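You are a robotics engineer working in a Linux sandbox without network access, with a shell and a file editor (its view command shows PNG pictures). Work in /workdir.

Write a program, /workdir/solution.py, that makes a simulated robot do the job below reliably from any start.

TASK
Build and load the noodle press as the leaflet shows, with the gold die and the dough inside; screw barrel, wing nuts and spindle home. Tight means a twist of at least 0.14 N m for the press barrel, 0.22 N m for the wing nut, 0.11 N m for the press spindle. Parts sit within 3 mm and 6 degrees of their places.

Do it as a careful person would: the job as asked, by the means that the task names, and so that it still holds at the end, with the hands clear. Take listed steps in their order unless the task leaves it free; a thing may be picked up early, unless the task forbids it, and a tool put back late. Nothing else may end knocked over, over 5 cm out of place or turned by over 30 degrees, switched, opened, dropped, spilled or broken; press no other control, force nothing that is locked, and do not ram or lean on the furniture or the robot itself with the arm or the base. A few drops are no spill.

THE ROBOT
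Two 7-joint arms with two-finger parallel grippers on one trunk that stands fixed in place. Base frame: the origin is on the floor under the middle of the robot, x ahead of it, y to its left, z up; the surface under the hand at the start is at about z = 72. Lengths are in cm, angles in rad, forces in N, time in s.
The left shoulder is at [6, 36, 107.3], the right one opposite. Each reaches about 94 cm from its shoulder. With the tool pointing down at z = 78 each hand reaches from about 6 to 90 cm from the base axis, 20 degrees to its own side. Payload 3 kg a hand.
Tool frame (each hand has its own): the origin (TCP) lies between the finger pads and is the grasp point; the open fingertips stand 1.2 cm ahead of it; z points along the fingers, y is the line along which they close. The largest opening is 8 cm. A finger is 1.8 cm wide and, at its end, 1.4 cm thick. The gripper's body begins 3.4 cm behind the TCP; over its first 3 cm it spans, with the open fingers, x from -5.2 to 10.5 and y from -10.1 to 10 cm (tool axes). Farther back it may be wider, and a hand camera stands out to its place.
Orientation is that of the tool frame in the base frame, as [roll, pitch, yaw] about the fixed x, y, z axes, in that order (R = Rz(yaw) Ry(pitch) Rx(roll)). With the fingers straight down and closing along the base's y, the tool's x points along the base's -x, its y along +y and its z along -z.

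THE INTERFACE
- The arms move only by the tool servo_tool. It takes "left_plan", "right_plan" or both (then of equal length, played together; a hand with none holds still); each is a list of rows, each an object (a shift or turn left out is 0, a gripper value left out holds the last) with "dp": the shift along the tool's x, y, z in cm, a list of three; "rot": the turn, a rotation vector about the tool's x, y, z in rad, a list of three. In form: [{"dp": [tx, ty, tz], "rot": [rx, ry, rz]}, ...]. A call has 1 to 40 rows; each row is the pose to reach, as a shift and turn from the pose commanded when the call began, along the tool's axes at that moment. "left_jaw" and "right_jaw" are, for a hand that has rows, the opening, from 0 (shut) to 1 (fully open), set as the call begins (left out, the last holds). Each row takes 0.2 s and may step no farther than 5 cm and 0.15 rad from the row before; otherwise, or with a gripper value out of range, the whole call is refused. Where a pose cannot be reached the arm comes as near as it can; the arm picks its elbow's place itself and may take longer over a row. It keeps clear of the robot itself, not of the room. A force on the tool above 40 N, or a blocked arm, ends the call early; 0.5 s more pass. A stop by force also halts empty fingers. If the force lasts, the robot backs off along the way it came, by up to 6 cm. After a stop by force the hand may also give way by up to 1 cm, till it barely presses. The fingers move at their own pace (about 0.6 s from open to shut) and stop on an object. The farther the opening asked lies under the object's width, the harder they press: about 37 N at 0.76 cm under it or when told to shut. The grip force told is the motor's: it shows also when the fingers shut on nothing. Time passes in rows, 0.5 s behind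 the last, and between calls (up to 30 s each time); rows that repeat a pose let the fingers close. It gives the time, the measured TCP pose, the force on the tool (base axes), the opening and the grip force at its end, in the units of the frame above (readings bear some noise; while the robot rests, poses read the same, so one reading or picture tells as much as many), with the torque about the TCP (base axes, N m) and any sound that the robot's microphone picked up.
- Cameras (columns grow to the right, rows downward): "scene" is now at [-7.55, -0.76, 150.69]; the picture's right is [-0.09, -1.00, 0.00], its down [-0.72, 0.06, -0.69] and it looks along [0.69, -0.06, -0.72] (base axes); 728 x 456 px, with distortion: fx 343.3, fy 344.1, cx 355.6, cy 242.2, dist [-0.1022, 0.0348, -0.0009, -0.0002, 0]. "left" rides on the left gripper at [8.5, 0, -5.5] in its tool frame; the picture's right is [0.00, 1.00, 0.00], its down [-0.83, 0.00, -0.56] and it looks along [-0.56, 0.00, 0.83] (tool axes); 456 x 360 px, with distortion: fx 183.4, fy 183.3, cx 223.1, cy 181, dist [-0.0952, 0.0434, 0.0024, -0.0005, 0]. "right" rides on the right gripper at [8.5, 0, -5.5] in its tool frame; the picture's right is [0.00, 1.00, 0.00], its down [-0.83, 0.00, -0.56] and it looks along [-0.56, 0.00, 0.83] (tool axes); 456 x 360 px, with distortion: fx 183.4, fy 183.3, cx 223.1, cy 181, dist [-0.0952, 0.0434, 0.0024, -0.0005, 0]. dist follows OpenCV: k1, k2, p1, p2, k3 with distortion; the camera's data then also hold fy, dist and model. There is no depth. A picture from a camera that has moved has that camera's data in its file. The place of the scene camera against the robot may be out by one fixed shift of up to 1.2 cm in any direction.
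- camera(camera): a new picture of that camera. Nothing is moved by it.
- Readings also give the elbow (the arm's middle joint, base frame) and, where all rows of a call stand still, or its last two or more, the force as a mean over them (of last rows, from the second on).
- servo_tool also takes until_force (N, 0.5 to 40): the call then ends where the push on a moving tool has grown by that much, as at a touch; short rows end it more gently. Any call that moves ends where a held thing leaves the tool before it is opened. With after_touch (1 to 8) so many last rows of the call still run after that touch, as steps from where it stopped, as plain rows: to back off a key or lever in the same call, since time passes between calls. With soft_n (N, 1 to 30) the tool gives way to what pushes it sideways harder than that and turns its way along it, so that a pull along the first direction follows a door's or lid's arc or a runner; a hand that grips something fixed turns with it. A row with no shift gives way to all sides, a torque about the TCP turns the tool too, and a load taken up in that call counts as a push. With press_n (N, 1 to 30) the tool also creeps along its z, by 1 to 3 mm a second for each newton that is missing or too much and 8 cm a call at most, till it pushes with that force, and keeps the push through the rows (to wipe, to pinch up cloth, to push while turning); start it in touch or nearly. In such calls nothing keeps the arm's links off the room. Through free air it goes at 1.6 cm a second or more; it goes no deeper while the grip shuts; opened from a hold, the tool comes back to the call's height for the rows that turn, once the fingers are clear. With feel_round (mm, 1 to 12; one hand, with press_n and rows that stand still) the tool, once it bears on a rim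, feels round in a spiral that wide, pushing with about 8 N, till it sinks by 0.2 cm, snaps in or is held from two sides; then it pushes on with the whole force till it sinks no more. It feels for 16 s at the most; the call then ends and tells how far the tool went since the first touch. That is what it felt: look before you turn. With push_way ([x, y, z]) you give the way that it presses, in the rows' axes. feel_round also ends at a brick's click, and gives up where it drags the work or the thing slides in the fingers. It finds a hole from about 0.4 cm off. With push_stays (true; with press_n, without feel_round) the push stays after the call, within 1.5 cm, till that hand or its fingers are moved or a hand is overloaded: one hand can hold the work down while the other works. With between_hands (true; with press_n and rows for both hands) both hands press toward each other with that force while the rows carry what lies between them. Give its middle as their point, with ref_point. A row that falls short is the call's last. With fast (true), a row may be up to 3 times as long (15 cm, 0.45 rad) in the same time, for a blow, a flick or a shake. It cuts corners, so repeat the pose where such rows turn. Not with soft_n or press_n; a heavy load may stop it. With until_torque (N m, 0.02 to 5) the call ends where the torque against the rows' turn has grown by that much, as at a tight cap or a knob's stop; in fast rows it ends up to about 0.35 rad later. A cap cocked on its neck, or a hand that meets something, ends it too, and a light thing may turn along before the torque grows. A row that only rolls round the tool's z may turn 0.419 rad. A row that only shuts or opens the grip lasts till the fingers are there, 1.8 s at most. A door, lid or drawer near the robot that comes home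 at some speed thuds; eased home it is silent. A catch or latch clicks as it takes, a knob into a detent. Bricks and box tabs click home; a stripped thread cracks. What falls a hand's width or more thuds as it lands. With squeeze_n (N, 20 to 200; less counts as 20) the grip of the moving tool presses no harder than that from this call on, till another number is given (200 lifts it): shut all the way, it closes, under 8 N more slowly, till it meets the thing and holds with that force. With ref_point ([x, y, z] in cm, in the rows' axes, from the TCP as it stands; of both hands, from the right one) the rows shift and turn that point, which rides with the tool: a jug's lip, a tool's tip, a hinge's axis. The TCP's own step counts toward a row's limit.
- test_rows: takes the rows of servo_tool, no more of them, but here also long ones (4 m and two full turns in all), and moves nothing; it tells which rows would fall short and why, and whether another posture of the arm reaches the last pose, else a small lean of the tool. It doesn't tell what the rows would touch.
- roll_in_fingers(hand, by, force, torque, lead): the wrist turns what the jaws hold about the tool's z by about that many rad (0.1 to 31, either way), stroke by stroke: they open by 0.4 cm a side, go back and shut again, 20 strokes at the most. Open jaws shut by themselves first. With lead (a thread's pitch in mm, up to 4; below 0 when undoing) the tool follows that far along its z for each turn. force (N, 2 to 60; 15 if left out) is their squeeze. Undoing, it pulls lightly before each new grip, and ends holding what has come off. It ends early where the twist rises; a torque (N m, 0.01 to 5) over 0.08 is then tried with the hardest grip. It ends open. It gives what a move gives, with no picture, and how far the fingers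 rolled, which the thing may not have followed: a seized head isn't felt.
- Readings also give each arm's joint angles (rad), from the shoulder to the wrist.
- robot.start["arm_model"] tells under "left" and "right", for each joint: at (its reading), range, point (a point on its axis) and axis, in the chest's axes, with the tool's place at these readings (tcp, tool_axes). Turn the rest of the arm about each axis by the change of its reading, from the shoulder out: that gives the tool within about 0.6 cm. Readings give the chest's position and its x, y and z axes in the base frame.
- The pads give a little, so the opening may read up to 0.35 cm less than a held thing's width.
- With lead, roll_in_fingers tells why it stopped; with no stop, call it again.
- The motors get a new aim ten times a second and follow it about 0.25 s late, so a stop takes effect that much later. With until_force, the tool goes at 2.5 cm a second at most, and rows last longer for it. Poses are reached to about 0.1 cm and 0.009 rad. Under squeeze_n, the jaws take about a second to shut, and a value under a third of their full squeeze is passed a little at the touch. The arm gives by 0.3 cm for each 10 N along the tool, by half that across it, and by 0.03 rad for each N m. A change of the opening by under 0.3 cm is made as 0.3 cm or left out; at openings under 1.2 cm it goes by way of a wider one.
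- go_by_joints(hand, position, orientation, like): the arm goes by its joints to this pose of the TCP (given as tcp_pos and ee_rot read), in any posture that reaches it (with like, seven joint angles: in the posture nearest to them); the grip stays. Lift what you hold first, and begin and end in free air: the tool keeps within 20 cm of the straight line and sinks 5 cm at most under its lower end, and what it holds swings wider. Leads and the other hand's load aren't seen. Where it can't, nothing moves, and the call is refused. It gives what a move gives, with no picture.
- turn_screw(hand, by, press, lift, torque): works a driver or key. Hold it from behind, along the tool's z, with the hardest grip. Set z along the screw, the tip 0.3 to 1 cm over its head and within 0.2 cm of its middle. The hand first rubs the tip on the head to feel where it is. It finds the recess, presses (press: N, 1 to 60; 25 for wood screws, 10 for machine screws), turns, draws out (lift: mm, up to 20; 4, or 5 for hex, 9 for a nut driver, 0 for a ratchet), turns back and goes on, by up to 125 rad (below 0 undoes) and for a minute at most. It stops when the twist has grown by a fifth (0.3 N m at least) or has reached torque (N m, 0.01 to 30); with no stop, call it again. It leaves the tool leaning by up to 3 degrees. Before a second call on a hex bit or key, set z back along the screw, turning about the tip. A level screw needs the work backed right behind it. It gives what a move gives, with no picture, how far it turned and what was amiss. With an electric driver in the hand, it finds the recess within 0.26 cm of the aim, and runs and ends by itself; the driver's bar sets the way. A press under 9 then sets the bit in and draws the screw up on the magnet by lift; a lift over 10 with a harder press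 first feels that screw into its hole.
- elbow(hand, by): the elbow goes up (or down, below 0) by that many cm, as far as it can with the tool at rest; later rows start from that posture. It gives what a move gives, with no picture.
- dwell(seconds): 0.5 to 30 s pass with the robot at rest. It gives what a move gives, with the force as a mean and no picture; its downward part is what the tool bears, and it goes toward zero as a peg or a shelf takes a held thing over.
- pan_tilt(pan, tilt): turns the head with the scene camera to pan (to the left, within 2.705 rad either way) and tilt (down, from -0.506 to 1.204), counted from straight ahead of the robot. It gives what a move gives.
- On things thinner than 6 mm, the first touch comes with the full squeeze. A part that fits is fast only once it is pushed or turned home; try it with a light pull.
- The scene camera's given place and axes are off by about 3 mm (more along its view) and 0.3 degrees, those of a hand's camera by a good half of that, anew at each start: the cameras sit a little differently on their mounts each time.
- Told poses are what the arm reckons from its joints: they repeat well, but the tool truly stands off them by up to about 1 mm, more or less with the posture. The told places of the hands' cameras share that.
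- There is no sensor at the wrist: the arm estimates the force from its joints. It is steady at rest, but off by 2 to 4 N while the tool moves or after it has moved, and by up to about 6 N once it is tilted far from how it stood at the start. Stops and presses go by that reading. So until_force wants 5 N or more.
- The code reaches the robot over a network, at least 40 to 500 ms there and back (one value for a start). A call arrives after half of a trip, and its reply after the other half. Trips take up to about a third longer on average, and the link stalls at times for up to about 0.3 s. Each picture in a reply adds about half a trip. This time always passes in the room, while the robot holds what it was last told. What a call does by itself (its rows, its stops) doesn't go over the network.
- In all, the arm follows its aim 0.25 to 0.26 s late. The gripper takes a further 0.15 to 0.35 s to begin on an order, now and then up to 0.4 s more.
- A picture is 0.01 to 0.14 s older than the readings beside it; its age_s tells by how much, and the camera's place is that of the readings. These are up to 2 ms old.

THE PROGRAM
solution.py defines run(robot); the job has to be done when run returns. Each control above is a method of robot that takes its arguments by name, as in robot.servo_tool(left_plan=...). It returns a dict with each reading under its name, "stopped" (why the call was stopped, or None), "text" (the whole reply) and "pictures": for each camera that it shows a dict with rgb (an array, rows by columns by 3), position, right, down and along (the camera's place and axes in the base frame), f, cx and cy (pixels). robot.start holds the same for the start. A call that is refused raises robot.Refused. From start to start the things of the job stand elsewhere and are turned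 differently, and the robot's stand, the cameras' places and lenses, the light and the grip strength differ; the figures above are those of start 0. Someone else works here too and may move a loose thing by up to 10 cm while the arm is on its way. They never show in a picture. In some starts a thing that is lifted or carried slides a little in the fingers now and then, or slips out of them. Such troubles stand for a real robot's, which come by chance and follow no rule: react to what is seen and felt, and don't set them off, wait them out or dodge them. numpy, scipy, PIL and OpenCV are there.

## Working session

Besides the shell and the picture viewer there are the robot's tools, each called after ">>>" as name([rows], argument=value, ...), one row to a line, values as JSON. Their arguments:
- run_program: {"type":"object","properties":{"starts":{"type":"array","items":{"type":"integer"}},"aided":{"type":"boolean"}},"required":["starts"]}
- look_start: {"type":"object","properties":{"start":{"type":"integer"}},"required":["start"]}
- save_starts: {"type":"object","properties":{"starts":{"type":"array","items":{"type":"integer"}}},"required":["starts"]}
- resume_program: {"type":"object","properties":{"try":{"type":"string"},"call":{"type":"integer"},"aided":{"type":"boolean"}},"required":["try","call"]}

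Start 0 reads:
time: 0.0
left_tcp_pos: [57.51, 18.64, 104.2]
left_ee_rot: [3.141, 0.002, -3.141]
left_contact_force: [0.0, 0.0, 0.0]
left_ft_torque: [0.0, 0.0, 0.0]
left_opening: 7.99
left_grasp_force: 0.0
left_joint angles: [0.241, 0.017, 0.086, 2.128, -0.002, 0.997, 0.326]
left_elbow: [14.29, 33.2, 138.79]
right_tcp_pos: [54.93, -26.15, 104.35]
right_ee_rot: [-3.14, 0.004, 3.138]
right_contact_force: [0.0, 0.0, 0.0]
right_ft_torque: [0.0, 0.0, 0.0]
right_opening: 7.99
right_grasp_force: 0.2
right_joint angles: [0.098, -0.115, 0.099, 2.278, 0.012, 0.974, 0.192]
right_elbow: [10.39, -34.71, 139.6]
chest position: [-0.0, -0.0, 107.3]
chest axes: [[1.0, 0.0, 0.0], [0.0, 1.0, 0.0], [0.0, 0.0, 1.0]]
head pan, tilt: [-0.086, 0.803]
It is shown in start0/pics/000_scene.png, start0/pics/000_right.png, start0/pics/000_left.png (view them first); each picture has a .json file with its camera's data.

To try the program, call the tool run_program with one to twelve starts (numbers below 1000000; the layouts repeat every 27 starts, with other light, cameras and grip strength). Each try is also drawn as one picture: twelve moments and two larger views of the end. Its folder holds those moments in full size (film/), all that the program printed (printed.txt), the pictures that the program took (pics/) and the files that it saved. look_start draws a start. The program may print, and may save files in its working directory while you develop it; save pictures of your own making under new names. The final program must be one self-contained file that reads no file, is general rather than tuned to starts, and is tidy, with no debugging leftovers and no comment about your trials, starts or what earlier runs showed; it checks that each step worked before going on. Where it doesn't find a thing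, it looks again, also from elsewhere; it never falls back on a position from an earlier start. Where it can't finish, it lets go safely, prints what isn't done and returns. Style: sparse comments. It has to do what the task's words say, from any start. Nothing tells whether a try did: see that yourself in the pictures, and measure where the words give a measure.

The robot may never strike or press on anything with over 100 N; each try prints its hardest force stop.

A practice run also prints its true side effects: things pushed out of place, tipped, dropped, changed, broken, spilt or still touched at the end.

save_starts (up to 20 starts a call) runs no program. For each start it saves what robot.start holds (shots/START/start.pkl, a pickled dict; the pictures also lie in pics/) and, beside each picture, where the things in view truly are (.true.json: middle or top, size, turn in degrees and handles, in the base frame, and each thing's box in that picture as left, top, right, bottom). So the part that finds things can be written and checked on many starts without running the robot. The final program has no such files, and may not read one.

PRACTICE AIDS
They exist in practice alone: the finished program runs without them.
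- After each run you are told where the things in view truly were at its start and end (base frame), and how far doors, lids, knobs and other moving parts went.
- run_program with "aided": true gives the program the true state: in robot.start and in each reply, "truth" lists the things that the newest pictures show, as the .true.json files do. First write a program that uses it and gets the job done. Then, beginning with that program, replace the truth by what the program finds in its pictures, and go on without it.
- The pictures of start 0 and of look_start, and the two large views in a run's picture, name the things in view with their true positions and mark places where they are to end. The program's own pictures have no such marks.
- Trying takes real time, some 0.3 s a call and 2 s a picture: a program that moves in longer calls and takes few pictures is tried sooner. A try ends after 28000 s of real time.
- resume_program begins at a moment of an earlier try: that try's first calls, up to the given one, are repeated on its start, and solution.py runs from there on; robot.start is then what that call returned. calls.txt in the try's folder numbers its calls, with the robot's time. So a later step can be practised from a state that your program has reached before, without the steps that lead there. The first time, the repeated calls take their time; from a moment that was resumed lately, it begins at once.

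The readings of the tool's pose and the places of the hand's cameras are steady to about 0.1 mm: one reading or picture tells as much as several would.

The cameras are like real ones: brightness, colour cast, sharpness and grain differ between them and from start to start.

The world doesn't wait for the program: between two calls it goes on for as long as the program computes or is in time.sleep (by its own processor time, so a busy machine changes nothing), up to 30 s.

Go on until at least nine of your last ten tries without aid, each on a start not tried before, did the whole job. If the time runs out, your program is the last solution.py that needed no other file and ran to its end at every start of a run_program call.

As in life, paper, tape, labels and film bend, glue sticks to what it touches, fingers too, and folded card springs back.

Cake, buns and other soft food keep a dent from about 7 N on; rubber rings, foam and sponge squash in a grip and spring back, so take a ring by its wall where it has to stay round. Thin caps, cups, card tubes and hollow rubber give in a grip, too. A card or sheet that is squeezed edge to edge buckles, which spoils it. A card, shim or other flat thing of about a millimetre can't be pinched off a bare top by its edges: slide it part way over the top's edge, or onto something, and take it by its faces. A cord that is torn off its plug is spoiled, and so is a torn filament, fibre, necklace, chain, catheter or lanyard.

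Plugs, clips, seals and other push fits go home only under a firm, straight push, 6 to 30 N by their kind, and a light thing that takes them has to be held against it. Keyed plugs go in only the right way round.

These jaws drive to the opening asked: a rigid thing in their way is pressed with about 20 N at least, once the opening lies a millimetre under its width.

```bash
cd /workdir; ls -laR . | head -50; nproc; free -g; python3 -V
```

```text
.:
total 16
drwxr-xr-x  4 agent agent 4096 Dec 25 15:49 .
drwxr-xr-x 22 root  root  4096 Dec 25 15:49 ..
drwxr-xr-x  2 agent agent 4096 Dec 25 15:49 pics
drwxr-xr-x  3 agent agent 4096 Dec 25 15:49 start0

./pics:
total 8
drwxr-xr-x 2 agent agent 4096 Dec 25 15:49 .
drwxr-xr-x 4 agent agent 4096 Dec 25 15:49 ..

./start0:
total 12
drwxr-xr-x 3 agent agent 4096 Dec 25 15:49 .
drwxr-xr-x 4 agent agent 4096 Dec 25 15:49 ..
drwxr-xr-x 2 agent agent 4096 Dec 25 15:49 pics

./start0/pics:
total 940
drwxr-xr-x 2 agent agent   4096 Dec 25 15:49 .
drwxr-xr-x 3 agent agent   4096 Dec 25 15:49 ..
-rw-r--r-- 1 agent agent    273 Jan  1  1970 000_left.json
-rw-r--r-- 1 agent agent 234368 Jan  1  1970 000_left.png
-rw-r--r-- 1 agent agent    274 Jan  1  1970 000_right.json
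-rw-r--r-- 1 agent agent 258165 Jan  1  1970 000_right.png
-rw-r--r-- 1 agent agent    276 Jan  1  1970 000_scene.json
-rw-r--r-- 1 agent agent 438614 Jan  1  1970 000_scene.png
2
               total        used        free      shared  buff/cache   available
Mem:               3           0           3           0           0           3
Swap:              0           0           0
Python 3.13.15
```

View /workdir/start0/pics/000_scene.png

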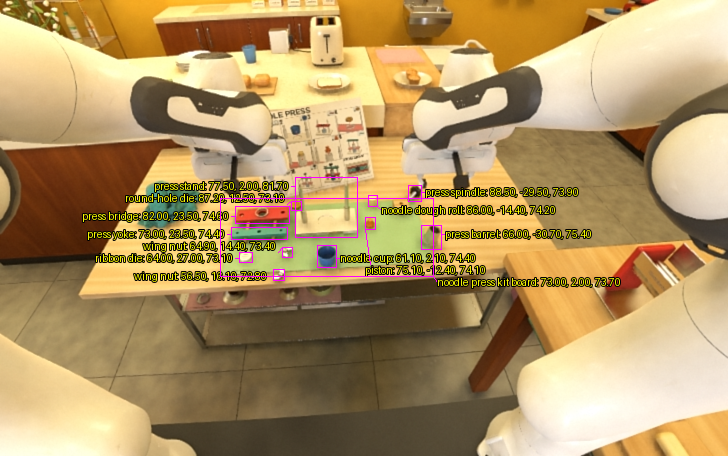

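View /workdir/start0/pics/000_right.png

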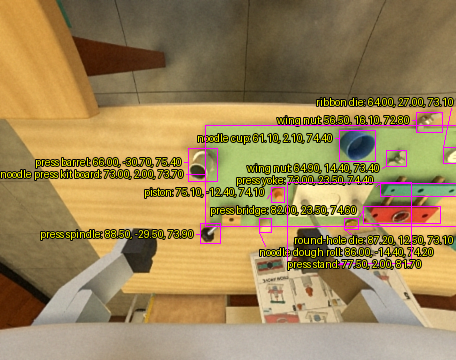

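View /workdir/start0/pics/000_left.png

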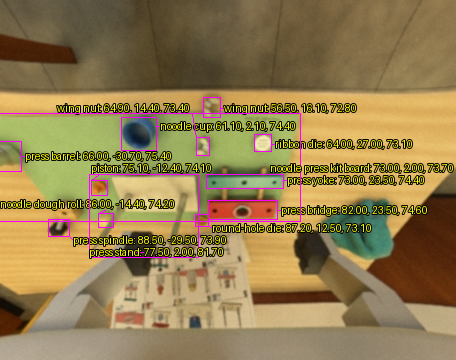

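>>> save_starts(starts=[0,1,2,3,4,5,6,7,8,9,10,11,12,13,14,15,16,17,18,19])

```text
shots/0: start.pkl, pics/000_scene.true.json, pics/000_right.true.json, pics/000_left.true.json
shots/1: start.pkl, pics/000_scene.true.json, pics/000_right.true.json, pics/000_left.true.json
shots/2: start.pkl, pics/000_scene.true.json, pics/000_right.true.json, pics/000_left.true.json
shots/3: start.pkl, pics/000_scene.true.json, pics/000_right.true.json, pics/000_left.true.json
shots/4: start.pkl, pics/000_scene.true.json, pics/000_right.true.json, pics/000_left.true.json
shots/5: start.pkl, pics/000_scene.true.json, pics/000_right.true.json, pics/000_left.true.json
shots/6: start.pkl, pics/000_scene.true.json, pics/000_right.true.json, pics/000_left.true.json
shots/7: start.pkl, pics/000_scene.true.json, pics/000_right.true.json, pics/000_left.true.json
shots/8: start.pkl, pics/000_scene.true.json, pics/000_right.true.json, pics/000_left.true.json
shots/9: start.pkl, pics/000_scene.true.json, pics/000_right.true.json, pics/000_left.true.json
shots/10: start.pkl, pics/000_scene.true.json, pics/000_right.true.json, pics/000_left.true.json
shots/11: start.pkl, pics/000_scene.true.json, pics/000_right.true.json, pics/000_left.true.json
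shots/12: start.pkl, pics/000_scene.true.json, pics/000_right.true.json, pics/000_left.true.json
shots/13: start.pkl, pics/000_scene.true.json, pics/000_right.true.json, pics/000_left.true.json
shots/14: start.pkl, pics/000_scene.true.json, pics/000_right.true.json, pics/000_left.true.json
shots/15: start.pkl, pics/000_scene.true.json, pics/000_right.true.json, pics/000_left.true.json
shots/16: start.pkl, pics/000_scene.true.json, pics/000_right.true.json, pics/000_left.true.json
shots/17: start.pkl, pics/000_scene.true.json, pics/000_right.true.json, pics/000_left.true.json
shots/18: start.pkl, pics/000_scene.true.json, pics/000_right.true.json, pics/000_left.true.json
shots/19: start.pkl, pics/000_scene.true.json, pics/000_right.true.json, pics/000_left.true.json
```

```bash
cd /workdir; cat start0/pics/*.json; ls shots shots/0 shots/0/pics; pip list 2>/dev/null
```

```text
{"position": [48.99, 18.62, 109.73], "right": [-0.0002, 1.0, -0.0013], "down": [0.8266, 0.0008, 0.5628], "along": [0.5628, -0.001, -0.8266], "f": 183.4, "cx": 223.1, "cy": 181.0, "fy": 183.3, "dist": [-0.0952, 0.0434, 0.0024, -0.0005, 0], "model": "radial", "age_s": 0.038}{"position": [46.39, -26.15, 109.83], "right": [0.0036, 1.0, -0.002], "down": [0.8248, -0.0019, 0.5655], "along": [0.5655, -0.0037, -0.8248], "f": 183.4, "cx": 223.1, "cy": 181.0, "fy": 183.3, "dist": [-0.0952, 0.0434, 0.0024, -0.0005, 0], "model": "radial", "age_s": 0.021}{"position": [-7.55, -0.76, 150.69], "right": [-0.085, -0.9964, 0.0], "down": [-0.7167, 0.0612, -0.6946], "along": [0.6921, -0.0591, -0.7194], "f": 343.3, "cx": 355.6, "cy": 242.2, "fy": 344.1, "dist": [-0.1022, 0.0348, -0.0009, -0.0002, 0], "model": "radial", "age_s": 0.038}shots:
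0
1
10
11
12
13
14
15
16
17
18
19
2
3
4
5
6
7
8
9

shots/0:
pics
start.pkl

shots/0/pics:
000_left.json
000_left.png
000_left.true.json
000_right.json
000_right.png
000_right.true.json
000_scene.json
000_scene.png
000_scene.true.json
```

```bash
cd /workdir; cat shots/0/pics/000_scene.true.json; echo; python3 -c "
import pickle
d=pickle.load(open('shots/0/start.pkl','rb'))
for k,v in d.items():
    if k=='pictures':
        for c,p in v.items(): print(c,{a:(b if a!='rgb' else b.shape) for a,b in p.items()})
    else: print(k,v)
"; python3 -c "import cv2,scipy,numpy,PIL;print(cv2.__version__,scipy.__version__,numpy.__version__,PIL.__version__)"; python3 -c "import matplotlib"; python3 -c "import torch"; python3 -c "import sklearn"; which gcc g++ cc
```

```text
{"time_s": 0.0, "things": [{"name": "press bridge", "centre": [82.0, 23.5, 74.6], "size": [17.6, 5.8, 1.6], "yaw": -90.0, "tilt": 0, "foot_top_z": [73.8, 75.4], "box": [235, 206, 289, 223]}, {"name": "round-hole die", "centre": [87.2, 12.5, 73.1], "size": [3.6, 3.6, 1.0], "yaw": -177.0, "tilt": 0, "foot_top_z": [72.6, 73.6], "box": [291, 201, 301, 210]}, {"name": "noodle cup", "centre": [61.1, 2.1, 74.4], "size": [5.8, 5.5, 3.6], "yaw": -32.0, "tilt": 0, "foot_top_z": [72.6, 76.2], "box": [317, 245, 336, 267]}, {"name": "noodle dough roll", "centre": [86.0, -14.4, 74.2], "size": [3.0, 2.9, 3.2], "yaw": -19.0, "tilt": 0, "foot_top_z": [72.6, 75.8], "box": [368, 195, 377, 206]}, {"name": "piston", "centre": [75.1, -12.4, 74.1], "size": [3.2, 3.2, 3.0], "yaw": 2.0, "tilt": 0, "foot_top_z": [72.6, 75.6], "box": [365, 217, 375, 229]}, {"name": "press yoke", "centre": [73.0, 23.5, 74.4], "size": [17.6, 3.0, 1.2], "yaw": -90.0, "tilt": 0, "foot_top_z": [73.8, 75.0], "box": [231, 227, 287, 239]}, {"name": "press barrel",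 "centre": [66.0, -30.7, 75.4], "size": [5.3, 5.3, 5.8], "yaw": 126.0, "tilt": 13, "foot_top_z": [71.8, 79.0], "box": [421, 225, 441, 249]}, {"name": "wing nut", "centre": [64.9, 14.4, 73.4], "size": [3.8, 1.7, 2.1], "yaw": -23.0, "tilt": 90, "foot_top_z": [72.6, 74.3], "box": [282, 247, 292, 257]}, {"name": "wing nut", "centre": [56.5, 16.1, 72.8], "size": [3.8, 1.7, 2.1], "yaw": 147.0, "tilt": 90, "foot_top_z": [72.0, 73.7], "box": [273, 269, 284, 280]}, {"name": "press spindle", "centre": [88.5, -29.5, 73.9], "size": [4.5, 3.9, 6.3], "yaw": 52.0, "tilt": 90, "foot_top_z": [72.0, 75.9], "box": [408, 185, 421, 201]}, {"name": "ribbon die", "centre": [64.0, 27.0, 73.1], "size": [3.6, 3.6, 1.0], "yaw": -90.0, "tilt": 0, "foot_top_z": [72.6, 73.6], "box": [239, 252, 252, 262]}, {"name": "press stand", "centre": [77.5, 2.0, 81.7], "size": [20.0, 11.0, 18.3], "yaw": -90.0, "tilt": 0, "foot_top_z": [72.6, 90.9], "box": [295, 177, 357, 237]}, {"name": "noodle press kit board", "centre": [73.0, 2.0, 73.7], "size": [64.0, 30.0, 3.4], "yaw": -90.0, "tilt": 0, "foot_top_z": [72.0, 75.4], "box": [220, 198, 433, 276]}]}
stopped None
text time: 0.0
left_tcp_pos: [57.51, 18.64, 104.2]
left_ee_rot: [3.141, 0.002, -3.141]
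left_contact_force: [0.0, 0.0, 0.0]
left_ft_torque: [0.0, 0.0, 0.0]
left_opening: 7.99
left_grasp_force: 0.0
left_joint angles: [0.241, 0.017, 0.086, 2.128, -0.002, 0.997, 0.326]
left_elbow: [14.29, 33.2, 138.79]
right_tcp_pos: [54.93, -26.15, 104.35]
right_ee_rot: [-3.14, 0.004, 3.138]
right_contact_force: [0.0, 0.0, 0.0]
right_ft_torque: [0.0, 0.0, 0.0]
right_opening: 7.99
right_grasp_force: 0.2
right_joint angles: [0.098, -0.115, 0.099, 2.278, 0.012, 0.974, 0.192]
right_elbow: [10.39, -34.71, 139.6]
chest position: [-0.0, -0.0, 107.3]
chest axes: [[1.0, 0.0, 0.0], [0.0, 1.0, 0.0], [0.0, 0.0, 1.0]]
head pan, tilt: [-0.086, 0.803]
time 0.0
left_tcp_pos [57.51, 18.64, 104.2]
left_ee_rot [3.141, 0.002, -3.141]
left_contact_force [0.0, 0.0, 0.0]
left_ft_torque [0.0, 0.0, 0.0]
left_opening 7.99
left_grasp_force 0.0
left_joint angles [0.241, 0.017, 0.086, 2.128, -0.002, 0.997, 0.326]
left_elbow [14.29, 33.2, 138.79]
right_tcp_pos [54.93, -26.15, 104.35]
right_ee_rot [-3.14, 0.004, 3.138]
right_contact_force [0.0, 0.0, 0.0]
right_ft_torque [0.0, 0.0, 0.0]
right_opening 7.99
right_grasp_force 0.2
right_joint angles [0.098, -0.115, 0.099, 2.278, 0.012, 0.974, 0.192]
right_elbow [10.39, -34.71, 139.6]
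chest position [-0.0, -0.0, 107.3]
chest axes [[1.0, 0.0, 0.0], [0.0, 1.0, 0.0], [0.0, 0.0, 1.0]]
head pan, tilt [-0.086, 0.803]
scene {'position': array([ -7.55,  -0.76, 150.69]), 'right': array([-0.085 , -0.9964,  0.    ]), 'down': array([-0.7167,  0.0612, -0.6946]), 'along': array([ 0.6921, -0.0591, -0.7194]), 'f': 343.3, 'cx': 355.6, 'cy': 242.2, 'fy': 344.1, 'dist': array([-0.1022,  0.0348, -0.0009, -0.0002,  0.    ]), 'model': 'radial', 'age_s': 0.038, 'rgb': (456, 728, 3)}
right {'position': array([ 46.39, -26.15, 109.83]), 'right': array([ 0.0036,  1.    , -0.002 ]), 'down': array([ 0.8248, -0.0019,  0.5655]), 'along': array([ 0.5655, -0.0037, -0.8248]), 'f': 183.4, 'cx': 223.1, 'cy': 181.0, 'fy': 183.3, 'dist': array([-0.0952,  0.0434,  0.0024, -0.0005,  0.    ]), 'model': 'radial', 'age_s': 0.021, 'rgb': (360, 456, 3)}
left {'position': array([ 48.99,  18.62, 109.73]), 'right': array([-2.0e-04,  1.0e+00, -1.3e-03]), 'down': array([8.266e-01, 8.000e-04, 5.628e-01]), 'along': array([ 0.5628, -0.001 , -0.8266]), 'f': 183.4, 'cx': 223.1, 'cy': 181.0, 'fy': 183.3, 'dist': array([-0.0952,  0.0434,  0.0024, -0.0005,  0.    ]), 'model': 'radial', 'age_s': 0.038, 'rgb': (360, 456, 3)}
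arm_model {'left': {'at': [0.24103, 0.01676, 0.08465, 2.12668, -0.00157, 0.99728, 0.32673], 'range': [[-2.86234, 2.86234], [-1.72788, 1.72788], [-2.86234, 2.86234], [0.10472, 3.03687], [-2.86234, 2.86234], [-0.57596, 3.12414], [-3.64774, 2.07694]], 'point': [[6.0, 36.0, 0.0], [6.0, 36.0, 0.0], [6.51, 35.87, 31.6], [14.33, 33.23, 31.46], [49.13, 21.46, 17.59], [49.13, 21.46, 17.59], [57.48, 18.63, 6.9]], 'axis': [[0.0, 0.0, -1.0], [0.2387, 0.9711, 0.0], [-0.0162, 0.004, -0.9999], [0.32, 0.9474, -0.0014], [-0.7961, 0.2697, 0.5417], [0.3208, 0.9471, 0.0], [-0.0009, 0.0003, 1.0]], 'slides': [False, False, False, False, False, False, False], 'tcp': [57.49, 18.63, -3.1], 'tool_axes': [[-1.0, -0.0002, -0.0009], [-0.0002, 1.0, -0.0003], [0.0009, -0.0003, -1.0]]}, 'right': {'at': [0.09704, -0.11484, 0.09966, 2.27818, 0.01169, 0.97407, 0.19268], 'range': [[-2.86234, 2.86234], [-1.72788, 1.72788], [-2.86234, 2.86234], [0.10472, 3.03687], [-2.86234, 2.86234], [-0.57596, 3.12414], [-3.64774, 2.07694]], 'point': [[6.0, -36.0, 0.0], [6.0, -36.0, 0.0], [2.4, -36.35, 31.39], [10.43, -34.74, 32.33], [46.22, -27.81, 17.71], [46.22, -27.81, 17.71], [54.91, -26.16, 7.05]], 'axis': [[0.0, 0.0, 1.0], [-0.0969, 0.9953, 0.0], [-0.1141, -0.0111, 0.9934], [-0.1947, 0.9808, -0.0114], [0.8146, 0.1552, -0.5588], [-0.1883, 0.9821, -0.0017], [0.0039, -0.001, -1.0]], 'slides': [False, False, False, False, False, False, False], 'tcp': [54.95, -26.17, -2.95], 'tool_axes': [[-1.0, 0.0033, -0.0039], [0.0033, 1.0, -0.0009], [0.0039, -0.001, -1.0]]}}
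4.12.0 1.16.1 2.3.5 12.3.0Traceback (most recent call last):
  File "<string>", line 1, in <module>
    import matplotlib
ModuleNotFoundError: No module named 'matplotlib'
Traceback (most recent call last):
  File "<string>", line 1, in <module>
    import torch
ModuleNotFoundError: No module named 'torch'
Traceback (most recent call last):
  File "<string>", line 1, in <module>
    import sklearn
ModuleNotFoundError: No module named 'sklearn'
which: no gcc in (/usr/local/sbin:/usr/local/bin:/usr/sbin:/usr/bin:/sbin:/bin)
which: no g++ in (/usr/local/sbin:/usr/local/bin:/usr/sbin:/usr/bin:/sbin:/bin)
which: no cc in (/usr/local/sbin:/usr/local/bin:/usr/sbin:/usr/bin:/sbin:/bin)
```

View /workdir/shots/0/pics/000_scene.png

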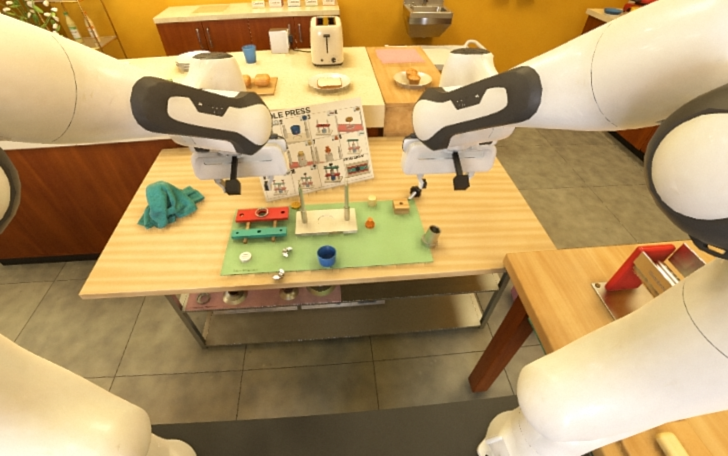

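>>> save_starts(starts=[20,21,22,23,24,25,26])

```text
shots/20: start.pkl, pics/000_scene.true.json, pics/000_right.true.json, pics/000_left.true.json
shots/21: start.pkl, pics/000_scene.true.json, pics/000_right.true.json, pics/000_left.true.json
shots/22: start.pkl, pics/000_scene.true.json, pics/000_right.true.json, pics/000_left.true.json
shots/23: start.pkl, pics/000_scene.true.json, pics/000_right.true.json, pics/000_left.true.json
shots/24: start.pkl, pics/000_scene.true.json, pics/000_right.true.json, pics/000_left.true.json
shots/25: start.pkl, pics/000_scene.true.json, pics/000_right.true.json, pics/000_left.true.json
shots/26: start.pkl, pics/000_scene.true.json, pics/000_right.true.json, pics/000_left.true.json
```

```bash
cd /workdir; mkdir -p tmp; cat > tmp/sheet.py <<'E'
import cv2,numpy as np,json
ims=[]
for s in range(27):
    im=cv2.imread(f'shots/{s}/pics/000_scene.png')
    t=json.load(open(f'shots/{s}/pics/000_scene.true.json'))['things']
    b=[x for x in t if 'board' in x['name']][0]['box']
    cx,cy=(b[0]+b[2])//2,(b[1]+b[3])//2
    im=cv2.copyMakeBorder(im,200,200,200,200,cv2.BORDER_CONSTANT)
    c=im[cy+200-130:cy+200+70,cx+200-150:cx+200+150]
    c=cv2.resize(c,None,fx=2,fy=2,interpolation=cv2.INTER_CUBIC)
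    cv2.putText(c,str(s),(5,25),0,0.9,(0,0,255),2)
    ims.append(c)
for k in range(3):
    cv2.imwrite(f'tmp/sheet{k}.png',np.vstack([np.hstack(ims[k*9+r*3:k*9+r*3+3]) for r in range(3)]))
E
python3 tmp/sheet.py
```

```text
Traceback (most recent call last):
  File "/workdir/tmp/sheet.py", line 6, in <module>
    b=[x for x in t if 'board' in x['name']][0]['box']
      ~~~~~~~~~~~~~~~~~~~~~~~~~~~~~~~~~~~~~~^^^
IndexError: list index out of range
```

```bash
cd /workdir; cat > tmp/list.py <<'E'
import json,pickle
for s in range(27):
    T={}
    for c in ('scene','left','right'):
        for t in json.load(open(f'shots/{s}/pics/000_{c}.true.json'))['things']:
            T[(t['name'],tuple(t['centre']))]=t
    d=pickle.load(open(f'shots/{s}/start.pkl','rb'))
    print('---',s,d['left_tcp_pos'],d['right_tcp_pos'],d['head pan, tilt'],d['chest position'])
    for k,t in sorted(T.items()):
        print('   ',t['name'],t['centre'],t['size'],t['yaw'],t['tilt'],t['foot_top_z'])
E
python3 tmp/list.py | head -230
```

```text
--- 0 [57.51, 18.64, 104.2] [54.93, -26.15, 104.35] [-0.086, 0.803] [-0.0, -0.0, 107.3]
    noodle cup [61.1, 2.1, 74.4] [5.8, 5.5, 3.6] -32.0 0 [72.6, 76.2]
    noodle dough roll [86.0, -14.4, 74.2] [3.0, 2.9, 3.2] -19.0 0 [72.6, 75.8]
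    noodle press kit board [73.0, 2.0, 73.7] [64.0, 30.0, 3.4] -90.0 0 [72.0, 75.4]
    piston [75.1, -12.4, 74.1] [3.2, 3.2, 3.0] 2.0 0 [72.6, 75.6]
    press barrel [66.0, -30.7, 75.4] [5.3, 5.3, 5.8] 126.0 13 [71.8, 79.0]
    press bridge [82.0, 23.5, 74.6] [17.6, 5.8, 1.6] -90.0 0 [73.8, 75.4]
    press spindle [88.5, -29.5, 73.9] [4.5, 3.9, 6.3] 52.0 90 [72.0, 75.9]
    press stand [77.5, 2.0, 81.7] [20.0, 11.0, 18.3] -90.0 0 [72.6, 90.9]
    press yoke [73.0, 23.5, 74.4] [17.6, 3.0, 1.2] -90.0 0 [73.8, 75.0]
    ribbon die [64.0, 27.0, 73.1] [3.6, 3.6, 1.0] -90.0 0 [72.6, 73.6]
    round-hole die [87.2, 12.5, 73.1] [3.6, 3.6, 1.0] -177.0 0 [72.6, 73.6]
    wing nut [56.5, 16.1, 72.8] [3.8, 1.7, 2.1] 147.0 90 [72.0, 73.7]
    wing nut [64.9, 14.4, 73.4] [3.8, 1.7, 2.1] -23.0 90 [72.6, 74.3]
--- 1 [59.97, 16.42, 106.88] [45.64, -29.31, 103.9] [-0.063, 0.787] [0.01, 0.0, 107.28]
    noodle cup [59.2, -29.9, 74.4] [5.8, 5.5, 3.6] 147.0 0 [72.6, 76.2]
    noodle dough roll [56.1, -14.4, 73.6] [3.0, 2.9, 3.2] -68.0 0 [72.0, 75.2]
    noodle press kit board [73.0, -3.0, 73.7] [64.0, 30.0, 3.4] -90.0 0 [72.0, 75.4]
    piston [58.8, -8.0, 74.1] [3.2, 3.2, 3.0] -18.0 0 [72.6, 75.6]
    press barrel [86.7, -35.8, 75.3] [5.3, 5.3, 5.8] 136.0 9 [71.9, 78.7]
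    press bridge [82.0, 18.5, 74.6] [17.6, 5.8, 1.6] -90.0 0 [73.8, 75.4]
    press spindle [72.4, -33.4, 74.5] [4.5, 3.9, 6.3] 154.0 90 [72.6, 76.5]
    press stand [77.5, -3.0, 81.7] [20.0, 11.0, 18.3] -90.0 0 [72.6, 90.9]
    press yoke [64.4, 17.5, 73.8] [17.6, 3.0, 1.2] -130.0 6 [72.6, 75.1]
    ribbon die [63.2, 22.8, 73.1] [3.6, 3.6, 1.0] -92.0 0 [72.6, 73.6]
    round-hole die [66.6, 6.4, 73.1] [3.6, 3.6, 1.0] 66.0 0 [72.6, 73.6]
    wing nut [68.1, -7.5, 73.4] [3.8, 1.7, 2.1] -172.0 90 [72.6, 74.3]
    wing nut [88.9, 6.3, 72.8] [3.8, 1.7, 2.1] -2.0 90 [71.4, 74.2]
--- 2 [52.63, 12.47, 100.55] [50.05, -28.63, 103.49] [-0.075, 0.778] [-0.02, -0.02, 107.31]
    noodle cup [85.4, -34.6, 74.4] [5.8, 5.5, 3.6] 100.0 0 [72.6, 76.2]
    noodle dough roll [56.6, -29.9, 73.9] [3.0, 2.9, 3.2] -96.0 16 [71.9, 75.9]
    noodle press kit board [73.0, -3.0, 73.7] [64.0, 30.0, 3.4] -90.0 0 [72.0, 75.4]
    piston [57.1, -16.5, 73.9] [3.2, 3.2, 3.0] 149.0 18 [71.8, 76.0]
    press barrel [74.5, -31.8, 75.5] [5.3, 5.3, 5.8] -108.0 0 [72.6, 78.4]
    press bridge [64.5, 14.8, 74.4] [17.6, 5.8, 1.6] -97.0 0 [73.6, 75.2]
    press spindle [91.2, -16.2, 73.4] [4.5, 3.9, 6.3] -34.0 73 [69.7, 77.1]
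    press stand [77.5, -3.0, 81.7] [20.0, 11.0, 18.3] -90.0 0 [72.6, 90.9]
    press yoke [80.0, 17.7, 74.4] [17.6, 3.0, 1.2] -92.0 0 [73.8, 75.0]
    ribbon die [64.0, 22.0, 73.1] [3.6, 3.6, 1.0] -90.0 0 [72.6, 73.6]
    round-hole die [64.0, 14.0, 73.1] [3.6, 3.6, 1.0] -90.0 0 [72.6, 73.6]
    wing nut [63.3, -1.1, 73.4] [3.8, 1.7, 2.1] -176.0 90 [72.6, 74.3]
    wing nut [86.9, -9.3, 73.4] [3.8, 1.7, 2.1] -165.0 90 [72.6, 74.3]
--- 3 [40.78, 5.05, 105.68] [47.88, -29.86, 102.55] [-0.124, 0.803] [0.02, -0.01, 107.32]
    noodle cup [68.5, -26.1, 74.4] [5.8, 5.5, 3.6] -170.0 0 [72.6, 76.2]
    noodle dough roll [85.4, -38.6, 73.6] [3.0, 2.9, 3.2] 91.0 0 [72.0, 75.2]
    piston [61.0, -35.9, 73.9] [3.2, 3.2, 3.0] 118.0 19 [71.8, 76.0]
    press barrel [56.3, -27.2, 75.3] [5.3, 5.3, 5.8] -116.0 9 [71.9, 78.7]
    press bridge [82.0, 18.5, 74.6] [17.6, 5.8, 1.6] -90.0 0 [73.8, 75.4]
    press spindle [61.4, -12.0, 74.5] [4.5, 3.9, 6.3] -150.0 90 [72.6, 76.5]
    press yoke [67.1, 14.5, 73.7] [17.6, 3.0, 1.2] 35.0 21 [72.6, 74.8]
    ribbon die [64.0, 22.0, 73.1] [3.6, 3.6, 1.0] -90.0 0 [72.6, 73.6]
    round-hole die [64.6, 16.5, 73.1] [3.6, 3.6, 1.0] -89.0 0 [72.6, 73.6]
    wing nut [62.3, -4.4, 73.4] [3.8, 1.7, 2.1] 21.0 90 [72.6, 74.3]
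    wing nut [68.0, -11.3, 73.4] [3.8, 1.7, 2.1] 108.0 90 [72.6, 74.3]
--- 4 [48.22, 5.16, 98.47] [50.15, -28.02, 103.24] [-0.188, 0.787] [-0.01, -0.01, 107.32]
    noodle cup [70.8, -41.3, 74.2] [5.8, 5.5, 3.6] -74.0 10 [71.8, 76.6]
    noodle dough roll [73.1, -31.5, 74.2] [3.0, 2.9, 3.2] 106.0 0 [72.6, 75.8]
    noodle press kit board [73.0, -8.0, 73.7] [64.0, 30.0, 3.4] -90.0 0 [72.0, 75.4]
    piston [56.9, -26.1, 73.8] [3.2, 3.2, 3.0] 178.0 16 [71.9, 75.7]
    press barrel [89.0, -11.6, 75.4] [5.3, 5.3, 5.8] 101.0 12 [71.9, 78.8]
    press bridge [82.0, 13.5, 74.6] [17.6, 5.8, 1.6] -90.0 0 [73.8, 75.4]
    press spindle [61.8, -8.7, 74.5] [4.5, 3.9, 6.3] -58.0 90 [72.6, 76.5]
    press stand [77.5, -8.0, 81.7] [20.0, 11.0, 18.3] -90.0 0 [72.6, 90.9]
    press yoke [65.8, 5.4, 73.2] [17.6, 3.0, 1.2] -87.0 0 [72.6, 73.8]
    ribbon die [64.0, 17.0, 73.1] [3.6, 3.6, 1.0] -90.0 0 [72.6, 73.6]
    round-hole die [62.4, 0.1, 73.1] [3.6, 3.6, 1.0] 101.0 0 [72.6, 73.6]
    wing nut [59.9, -16.1, 73.4] [3.8, 1.7, 2.1] -155.0 90 [72.6, 74.3]
    wing nut [87.3, -4.2, 73.4] [3.8, 1.7, 2.1] 174.0 90 [72.6, 74.3]
--- 5 [51.01, 19.99, 97.64] [50.26, -22.26, 106.2] [-0.01, 0.791] [0.01, 0.01, 107.3]
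    noodle cup [88.7, -12.7, 74.3] [5.8, 5.5, 3.6] 14.0 12 [71.8, 76.8]
    noodle dough roll [60.7, -10.9, 74.2] [3.0, 2.9, 3.2] 42.0 0 [72.6, 75.8]
    noodle press kit board [73.0, -8.0, 73.7] [64.0, 30.0, 3.4] -90.0 0 [72.0, 75.4]
    piston [69.0, -23.5, 74.1] [3.2, 3.2, 3.0] 93.0 0 [72.6, 75.6]
    press barrel [59.7, -1.4, 75.5] [5.3, 5.3, 5.8] -128.0 0 [72.6, 78.4]
    press bridge [82.0, 13.5, 74.6] [17.6, 5.8, 1.6] -90.0 0 [73.8, 75.4]
    press spindle [84.8, -45.1, 73.9] [4.5, 3.9, 6.3] -65.0 90 [72.0, 75.9]
    press stand [77.5, -8.0, 81.7] [20.0, 11.0, 18.3] -90.0 0 [72.6, 90.9]
    press yoke [63.2, 10.2, 73.7] [17.6, 3.0, 1.2] -19.0 6 [72.2, 75.2]
    ribbon die [64.0, 17.0, 73.1] [3.6, 3.6, 1.0] -90.0 0 [72.6, 73.6]
    round-hole die [87.3, 13.6, 73.1] [3.6, 3.6, 1.0] 145.0 0 [72.6, 73.6]
    wing nut [66.6, -0.2, 73.4] [3.8, 1.7, 2.1] 65.0 90 [72.6, 74.3]
    wing nut [76.1, 14.7, 73.4] [3.8, 1.7, 2.1] 86.0 90 [72.6, 74.3]
--- 6 [53.83, 13.55, 103.81] [58.28, -38.44, 104.34] [-0.129, 0.798] [0.01, 0.0, 107.3]
    noodle cup [66.7, -18.4, 74.4] [5.8, 5.5, 3.6] 114.0 0 [72.6, 76.2]
    noodle dough roll [64.6, -38.9, 73.6] [3.0, 2.9, 3.2] -96.0 0 [72.0, 75.2]
    noodle press kit board [73.0, -3.0, 73.7] [64.0, 30.0, 3.4] -90.0 0 [72.0, 75.4]
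    piston [74.7, -29.7, 74.1] [3.2, 3.2, 3.0] -58.0 0 [72.6, 75.6]
    press barrel [75.5, -18.2, 75.5] [5.3, 5.3, 5.8] -142.0 0 [72.6, 78.4]
    press bridge [82.0, 18.5, 74.6] [17.6, 5.8, 1.6] -90.0 0 [73.8, 75.4]
    press spindle [85.5, -24.4, 74.5] [4.5, 3.9, 6.3] -155.0 90 [72.6, 76.5]
    press stand [77.5, -3.0, 81.7] [20.0, 11.0, 18.3] -90.0 0 [72.6, 90.9]
    press yoke [64.2, 15.6, 73.8] [17.6, 3.0, 1.2] -180.0 6 [72.3, 75.3]
    ribbon die [64.0, 22.0, 73.1] [3.6, 3.6, 1.0] -90.0 0 [72.6, 73.6]
    round-hole die [68.6, 11.6, 73.1] [3.6, 3.6, 1.0] -84.0 0 [72.6, 73.6]
    wing nut [59.2, -36.3, 72.8] [3.8, 1.7, 2.1] -173.0 90 [72.0, 73.7]
    wing nut [64.0, 5.9, 73.4] [3.8, 1.7, 2.1] 12.0 90 [72.6, 74.3]
--- 7 [47.98, 7.06, 102.36] [56.44, -29.91, 102.85] [-0.134, 0.782] [-0.0, -0.01, 107.3]
    noodle cup [63.5, -40.7, 74.3] [5.8, 5.5, 3.6] 12.0 12 [71.8, 76.8]
    noodle dough roll [58.5, -31.3, 74.2] [3.0, 2.9, 3.2] -34.0 0 [72.6, 75.8]
    noodle press kit board [73.0, -8.0, 73.7] [64.0, 30.0, 3.4] -90.0 0 [72.0, 75.4]
    piston [56.6, -19.7, 73.8] [3.2, 3.2, 3.0] -100.0 14 [71.9, 75.7]
    press barrel [84.8, -24.1, 75.5] [5.3, 5.3, 5.8] 6.0 0 [72.6, 78.4]
    press bridge [82.0, 13.5, 74.6] [17.6, 5.8, 1.6] -90.0 0 [73.8, 75.4]
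    press spindle [75.6, -37.4, 74.5] [4.5, 3.9, 6.3] 77.0 90 [72.6, 76.5]
    press stand [77.5, -8.0, 81.7] [20.0, 11.0, 18.3] -90.0 0 [72.6, 90.9]
    press yoke [65.3, 4.1, 73.2] [17.6, 3.0, 1.2] 101.0 0 [72.6, 73.8]
    ribbon die [64.0, 17.0, 73.1] [3.6, 3.6, 1.0] -90.0 0 [72.6, 73.6]
    round-hole die [62.7, -3.7, 73.1] [3.6, 3.6, 1.0] 148.0 0 [72.6, 73.6]
    wing nut [56.5, 8.1, 72.8] [3.8, 1.7, 2.1] 170.0 90 [72.0, 73.7]
    wing nut [89.7, -9.3, 72.8] [3.8, 1.7, 2.1] -167.0 90 [72.0, 73.7]
--- 8 [61.09, 13.48, 104.7] [42.25, -30.08, 107.33] [0.138, 0.567] [-0.01, -0.0, 107.3]
    noodle cup [70.0, -26.5, 74.4] [5.8, 5.5, 3.6] 54.0 0 [72.6, 76.2]
    noodle dough roll [85.0, -35.5, 73.6] [3.0, 2.9, 3.2] -170.0 0 [72.0, 75.2]
    noodle press kit board [73.0, 2.0, 73.7] [64.0, 30.0, 3.4] -90.0 0 [72.0, 75.4]
    piston [62.4, -12.1, 74.1] [3.2, 3.2, 3.0] -114.0 0 [72.6, 75.6]
    press barrel [61.0, -24.6, 75.5] [5.3, 5.3, 5.8] -76.0 0 [72.6, 78.4]
    press bridge [82.0, 23.5, 74.6] [17.6, 5.8, 1.6] -90.0 0 [73.8, 75.4]
    press spindle [85.4, -14.9, 74.5] [4.5, 3.9, 6.3] -117.0 90 [72.6, 76.5]
    press stand [77.5, 2.0, 81.7] [20.0, 11.0, 18.3] -90.0 0 [72.6, 90.9]
    press yoke [89.7, 13.7, 72.9] [17.6, 3.0, 1.2] 84.0 8 [72.0, 73.9]
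    ribbon die [64.0, 27.0, 73.1] [3.6, 3.6, 1.0] -90.0 0 [72.6, 73.6]
    round-hole die [73.2, 21.8, 73.1] [3.6, 3.6, 1.0] 156.0 0 [72.6, 73.6]
    wing nut [69.6, 1.1, 73.4] [3.8, 1.7, 2.1] -90.0 90 [72.6, 74.3]
    wing nut [74.6, -15.8, 73.4] [3.8, 1.7, 2.1] -3.0 90 [72.6, 74.3]
--- 9 [52.57, 10.02, 99.54] [54.61, -34.24, 105.9] [-0.155, 0.782] [-0.0, 0.01, 107.31]
    noodle cup [60.3, -9.6, 74.4] [5.8, 5.5, 3.6] -107.0 0 [72.6, 76.2]
    noodle dough roll [58.4, -31.0, 74.2] [3.0, 2.9, 3.2] 105.0 0 [72.6, 75.8]
    noodle press kit board [73.0, -3.0, 73.7] [64.0, 30.0, 3.4] -90.0 0 [72.0, 75.4]
    piston [67.7, -13.9, 74.1] [3.2, 3.2, 3.0] 123.0 0 [72.6, 75.6]
    press barrel [89.4, -34.1, 75.2] [5.3, 5.3, 5.8] -178.0 8 [71.9, 78.6]
    press bridge [83.0, 17.1, 74.6] [17.6, 5.8, 1.6] 148.0 0 [73.8, 75.4]
    press spindle [79.9, -38.2, 73.9] [4.5, 3.9, 6.3] 16.0 90 [72.0, 75.9]
    press stand [77.5, -3.0, 81.7] [20.0, 11.0, 18.3] -90.0 0 [72.6, 90.9]
    press yoke [65.4, 16.1, 73.9] [17.6, 3.0, 1.2] 89.0 4 [72.6, 75.1]
    ribbon die [64.0, 22.0, 73.1] [3.6, 3.6, 1.0] -90.0 0 [72.6, 73.6]
    round-hole die [68.7, 12.0, 73.1] [3.6, 3.6, 1.0] -113.0 0 [72.6, 73.6]
    wing nut [71.4, 18.5, 73.4] [3.8, 1.7, 2.1] 82.0 90 [72.6, 74.3]
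    wing nut [72.3, -31.1, 73.4] [3.8, 1.7, 2.1] 49.0 90 [72.6, 74.3]
--- 10 [57.27, 11.02, 100.19] [43.31, -28.02, 103.28] [-0.15, 0.764] [0.0, -0.01, 107.32]
    noodle cup [60.8, -28.8, 74.4] [5.8, 5.5, 3.6] -52.0 0 [72.6, 76.2]
    noodle dough roll [60.6, -10.0, 74.2] [3.0, 2.9, 3.2] 176.0 0 [72.6, 75.8]
    noodle press kit board [73.0, -3.0, 73.7] [64.0, 30.0, 3.4] -90.0 0 [72.0, 75.4]
    piston [68.8, -34.5, 74.1] [3.2, 3.2, 3.0] 101.0 0 [72.6, 75.6]
    press barrel [89.9, -32.8, 75.2] [5.3, 5.3, 5.8] 19.0 8 [71.9, 78.6]
    press bridge [82.0, 18.5, 74.6] [17.6, 5.8, 1.6] -90.0 0 [73.8, 75.4]
    press spindle [76.5, -30.0, 74.5] [4.5, 3.9, 6.3] 163.0 90 [72.6, 76.5]
    press stand [77.5, -3.0, 81.7] [20.0, 11.0, 18.3] -90.0 0 [72.6, 90.9]
    press yoke [69.1, 16.6, 74.3] [17.6, 3.0, 1.2] -35.0 1 [73.6, 75.1]
    ribbon die [64.0, 22.0, 73.1] [3.6, 3.6, 1.0] -90.0 0 [72.6, 73.6]
    round-hole die [67.9, -0.1, 73.1] [3.6, 3.6, 1.0] -175.0 0 [72.6, 73.6]
    wing nut [59.1, -36.3, 72.7] [3.8, 1.7, 2.1] -34.0 123 [71.5, 74.0]
    wing nut [64.4, 5.7, 73.4] [3.8, 1.7, 2.1] 82.0 90 [72.6, 74.3]
--- 11 [64.17, 15.9, 105.26] [49.67, -25.94, 101.37] [-0.017, 0.778] [0.0, 0.01, 107.31]
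    noodle cup [70.6, -30.3, 74.4] [5.8, 5.5, 3.6] 71.0 0 [72.6, 76.2]
    noodle dough roll [58.3, -23.2, 74.2] [3.0, 2.9, 3.2] -2.0 0 [72.6, 75.8]
    noodle press kit board [73.0, -3.0, 73.7] [64.0, 30.0, 3.4] -90.0 0 [72.0, 75.4]
    piston [75.5, -20.8, 74.1] [3.2, 3.2, 3.0] 13.0 0 [72.6, 75.6]
    press barrel [89.1, -14.6, 75.3] [5.3, 5.3, 5.8] -90.0 11 [72.0, 78.7]
    press bridge [82.0, 18.5, 74.6] [17.6, 5.8, 1.6] -90.0 0 [73.8, 75.4]
    press spindle [69.3, -22.7, 74.5] [4.5, 3.9, 6.3] 87.0 90 [72.6, 76.5]
    press stand [77.5, -3.0, 81.7] [20.0, 11.0, 18.3] -90.0 0 [72.6, 90.9]
    press yoke [73.0, 18.5, 74.4] [17.6, 3.0, 1.2] -90.0 0 [73.8, 75.0]
    ribbon die [64.0, 22.0, 73.1] [3.6, 3.6, 1.0] -90.0 0 [72.6, 73.6]
    round-hole die [86.9, 3.6, 73.1] [3.6, 3.6, 1.0] 170.0 0 [72.6, 73.6]
    wing nut [69.3, 11.4, 73.4] [3.8, 1.7, 2.1] -89.0 90 [72.6, 74.3]
    wing nut [81.9, -19.7, 73.4] [3.8, 1.7, 2.1] -173.0 90 [72.6, 74.3]
--- 12 [59.88, 4.04, 104.38] [48.72, -32.49, 107.28] [-0.105, 0.808] [0.01, 0.0, 107.31]
    noodle cup [56.9, -13.8, 74.2] [5.8, 5.5, 3.6] -114.0 10 [71.8, 76.7]
    noodle dough roll [60.2, -28.5, 74.2] [3.0, 2.9, 3.2] -160.0 0 [72.6, 75.8]
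    noodle press kit board [73.0, -13.0, 73.7] [64.0, 30.0, 3.4] -90.0 0 [72.0, 75.4]
    piston [79.4, -29.4, 74.1] [3.2, 3.2, 3.0] -173.0 0 [72.6, 75.6]
    press barrel [74.9, -53.3, 74.9] [5.3, 5.3, 5.8] 133.0 0 [72.0, 77.8]
    press bridge [82.0, 8.5, 74.6] [17.6, 5.8, 1.6] -90.0 0 [73.8, 75.4]
    press spindle [84.9, -49.6, 73.9] [4.5, 3.9, 6.3] -167.0 90 [72.0, 75.9]
    press stand [77.5, -13.0, 81.7] [20.0, 11.0, 18.3] -90.0 0 [72.6, 90.9]
    press yoke [68.9, 7.5, 73.2] [17.6, 3.0, 1.2] 12.0 0 [72.6, 73.8]
    ribbon die [64.0, 12.0, 73.1] [3.6, 3.6, 1.0] -90.0 0 [72.6, 73.6]
    round-hole die [62.7, -1.2, 73.1] [3.6, 3.6, 1.0] 38.0 0 [72.6, 73.6]
    wing nut [58.8, -6.1, 73.4] [3.8, 1.7, 2.1] 174.0 90 [72.6, 74.3]
    wing nut [68.4, -14.7, 73.4] [3.8, 1.7, 2.1] 103.0 90 [72.6, 74.3]
--- 13 [48.36, 3.78, 101.82] [52.98, -33.15, 99.74] [-0.117, 0.773] [-0.01, -0.0, 107.31]
    noodle cup [73.3, -33.8, 74.4] [5.8, 5.5, 3.6] 146.0 0 [72.6, 76.2]
    noodle dough roll [80.7, -34.1, 74.2] [3.0, 2.9, 3.2] -120.0 0 [72.6, 75.8]
    noodle press kit board [73.0, -3.0, 73.7] [64.0, 30.0, 3.4] -90.0 0 [72.0, 75.4]
    piston [66.3, -15.1, 74.1] [3.2, 3.2, 3.0] 157.0 0 [72.6, 75.6]
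    press barrel [63.0, -39.5, 74.9] [5.3, 5.3, 5.8] 0.0 0 [72.0, 77.8]
    press bridge [80.0, 17.0, 74.1] [17.6, 5.8, 1.6] 2.0 14 [72.6, 75.6]
    press spindle [61.7, -26.8, 74.5] [4.5, 3.9, 6.3] -110.0 90 [72.6, 76.5]
    press stand [77.5, -3.0, 81.7] [20.0, 11.0, 18.3] -90.0 0 [72.6, 90.9]
    press yoke [65.9, 17.6, 73.9] [17.6, 3.0, 1.2] 94.0 6 [72.6, 75.2]
    ribbon die [64.0, 22.0, 73.1] [3.6, 3.6, 1.0] -90.0 0 [72.6, 73.6]
    round-hole die [89.2, 15.0, 72.8] [3.6, 3.6, 1.0] 145.0 12 [71.8, 73.9]
    wing nut [64.3, -4.9, 73.4] [3.8, 1.7, 2.1] -70.0 90 [72.0, 74.8]
    wing nut [75.6, -23.7, 73.4] [3.8, 1.7, 2.1] -139.0 90 [72.0, 74.8]
--- 14 [48.09, 6.57, 103.59] [54.45, -29.99, 99.82] [-0.187, 0.812] [-0.01, 0.0, 107.29]
    noodle cup [58.2, -35.9, 74.3] [5.8, 5.5, 3.6] -144.0 11 [71.7, 76.8]
    noodle dough roll [74.1, -31.7, 74.2] [3.0, 2.9, 3.2] -74.0 0 [72.6, 75.8]
    noodle press kit board [73.0, -3.0, 73.7] [64.0, 30.0, 3.4] -90.0 0 [72.0, 75.4]
    piston [63.3, -20.6, 74.1] [3.2, 3.2, 3.0] 68.0 0 [72.6, 75.6]
    press barrel [71.0, -25.3, 75.5] [5.3, 5.3, 5.8] 10.0 0 [72.6, 78.4]
    press bridge [82.0, 18.5, 74.6] [17.6, 5.8, 1.6] -90.0 0 [73.8, 75.4]
    press spindle [91.0, -35.6, 73.9] [4.5, 3.9, 6.3] 161.0 90 [72.0, 75.9]
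    press stand [77.5, -3.0, 81.7] [20.0, 11.0, 18.3] -90.0 0 [72.6, 90.9]
    press yoke [73.0, 18.5, 74.4] [17.6, 3.0, 1.2] -90.0 0 [73.8, 75.0]
    ribbon die [64.0, 22.0, 73.1] [3.6, 3.6, 1.0] -90.0 0 [72.6, 73.6]
    round-hole die [62.8, 6.8, 73.1] [3.6, 3.6, 1.0] 60.0 0 [72.6, 73.6]
    wing nut [56.4, -11.0, 72.8] [3.8, 1.7, 2.1] 143.0 90 [72.0, 73.7]
    wing nut [67.4, -0.4, 73.4] [3.8, 1.7, 2.1] 39.0 90 [72.6, 74.3]
--- 15 [55.17, 11.28, 105.47] [42.28, -33.87, 102.89] [-0.131, 0.775] [-0.0, -0.0, 107.29]
    noodle cup [69.3, -37.1, 74.1] [5.8, 5.5, 3.6] -113.0 8 [71.8, 76.4]
    noodle dough roll [72.1, -20.0, 74.2] [3.0, 2.9, 3.2] 165.0 0 [72.6, 75.8]
    noodle press kit board [73.0, -3.0, 73.7] [64.0, 30.0, 3.4] -90.0 0 [72.0, 75.4]
    piston [83.9, -42.1, 73.5] [3.2, 3.2, 3.0] -152.0 0 [72.0, 75.0]
    press barrel [84.1, -22.4, 75.5] [5.3, 5.3, 5.8] -81.0 0 [72.6, 78.4]
    press bridge [82.0, 18.5, 74.6] [17.6, 5.8, 1.6] -90.0 0 [73.8, 75.4]
    press spindle [87.9, -8.8, 74.5] [4.5, 3.9, 6.3] -18.0 90 [72.6, 76.5]
    press stand [77.5, -3.0, 81.7] [20.0, 11.0, 18.3] -90.0 0 [72.6, 90.9]
    press yoke [65.7, 11.7, 74.0] [17.6, 3.0, 1.2] -168.0 18 [72.6, 75.5]
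    ribbon die [64.0, 22.0, 73.1] [3.6, 3.6, 1.0] -90.0 0 [72.6, 73.6]
    round-hole die [64.0, 14.0, 73.1] [3.6, 3.6, 1.0] -90.0 0 [72.6, 73.6]
    wing nut [65.2, 5.8, 73.4] [3.8, 1.7, 2.1] -8.0 90 [72.0, 74.8]
    wing nut [78.1, -31.9, 73.4] [3.8, 1.7, 2.1] -114.0 90 [72.0, 74.8]
--- 16 [66.48, 11.6, 101.0] [48.97, -38.99, 99.2] [-0.127, 0.77] [-0.02, 0.0, 107.31]
    noodle cup [64.8, -37.9, 74.4] [5.8, 5.5, 3.6] -3.0 0 [72.6, 76.2]
    noodle dough roll [67.9, -16.2, 74.2] [3.0, 2.9, 3.2] 104.0 0 [72.6, 75.8]
    noodle press kit board [73.0, -8.0, 73.7] [64.0, 30.0, 3.4] -90.0 0 [72.0, 75.4]
    piston [74.8, -32.7, 74.1] [3.2, 3.2, 3.0] -163.0 0 [72.6, 75.6]
    press barrel [80.1, -39.4, 75.5] [5.3, 5.3, 5.8] -177.0 0 [72.6, 78.4]
    press bridge [82.0, 13.5, 74.6] [17.6, 5.8, 1.6] -90.0 0 [73.8, 75.4]
    press spindle [88.8, -43.4, 73.9] [4.5, 3.9, 6.3] 33.0 90 [72.0, 75.9]Exception ignored on flushing sys.stdout:
BrokenPipeError: [Errno 32] Broken pipe
```

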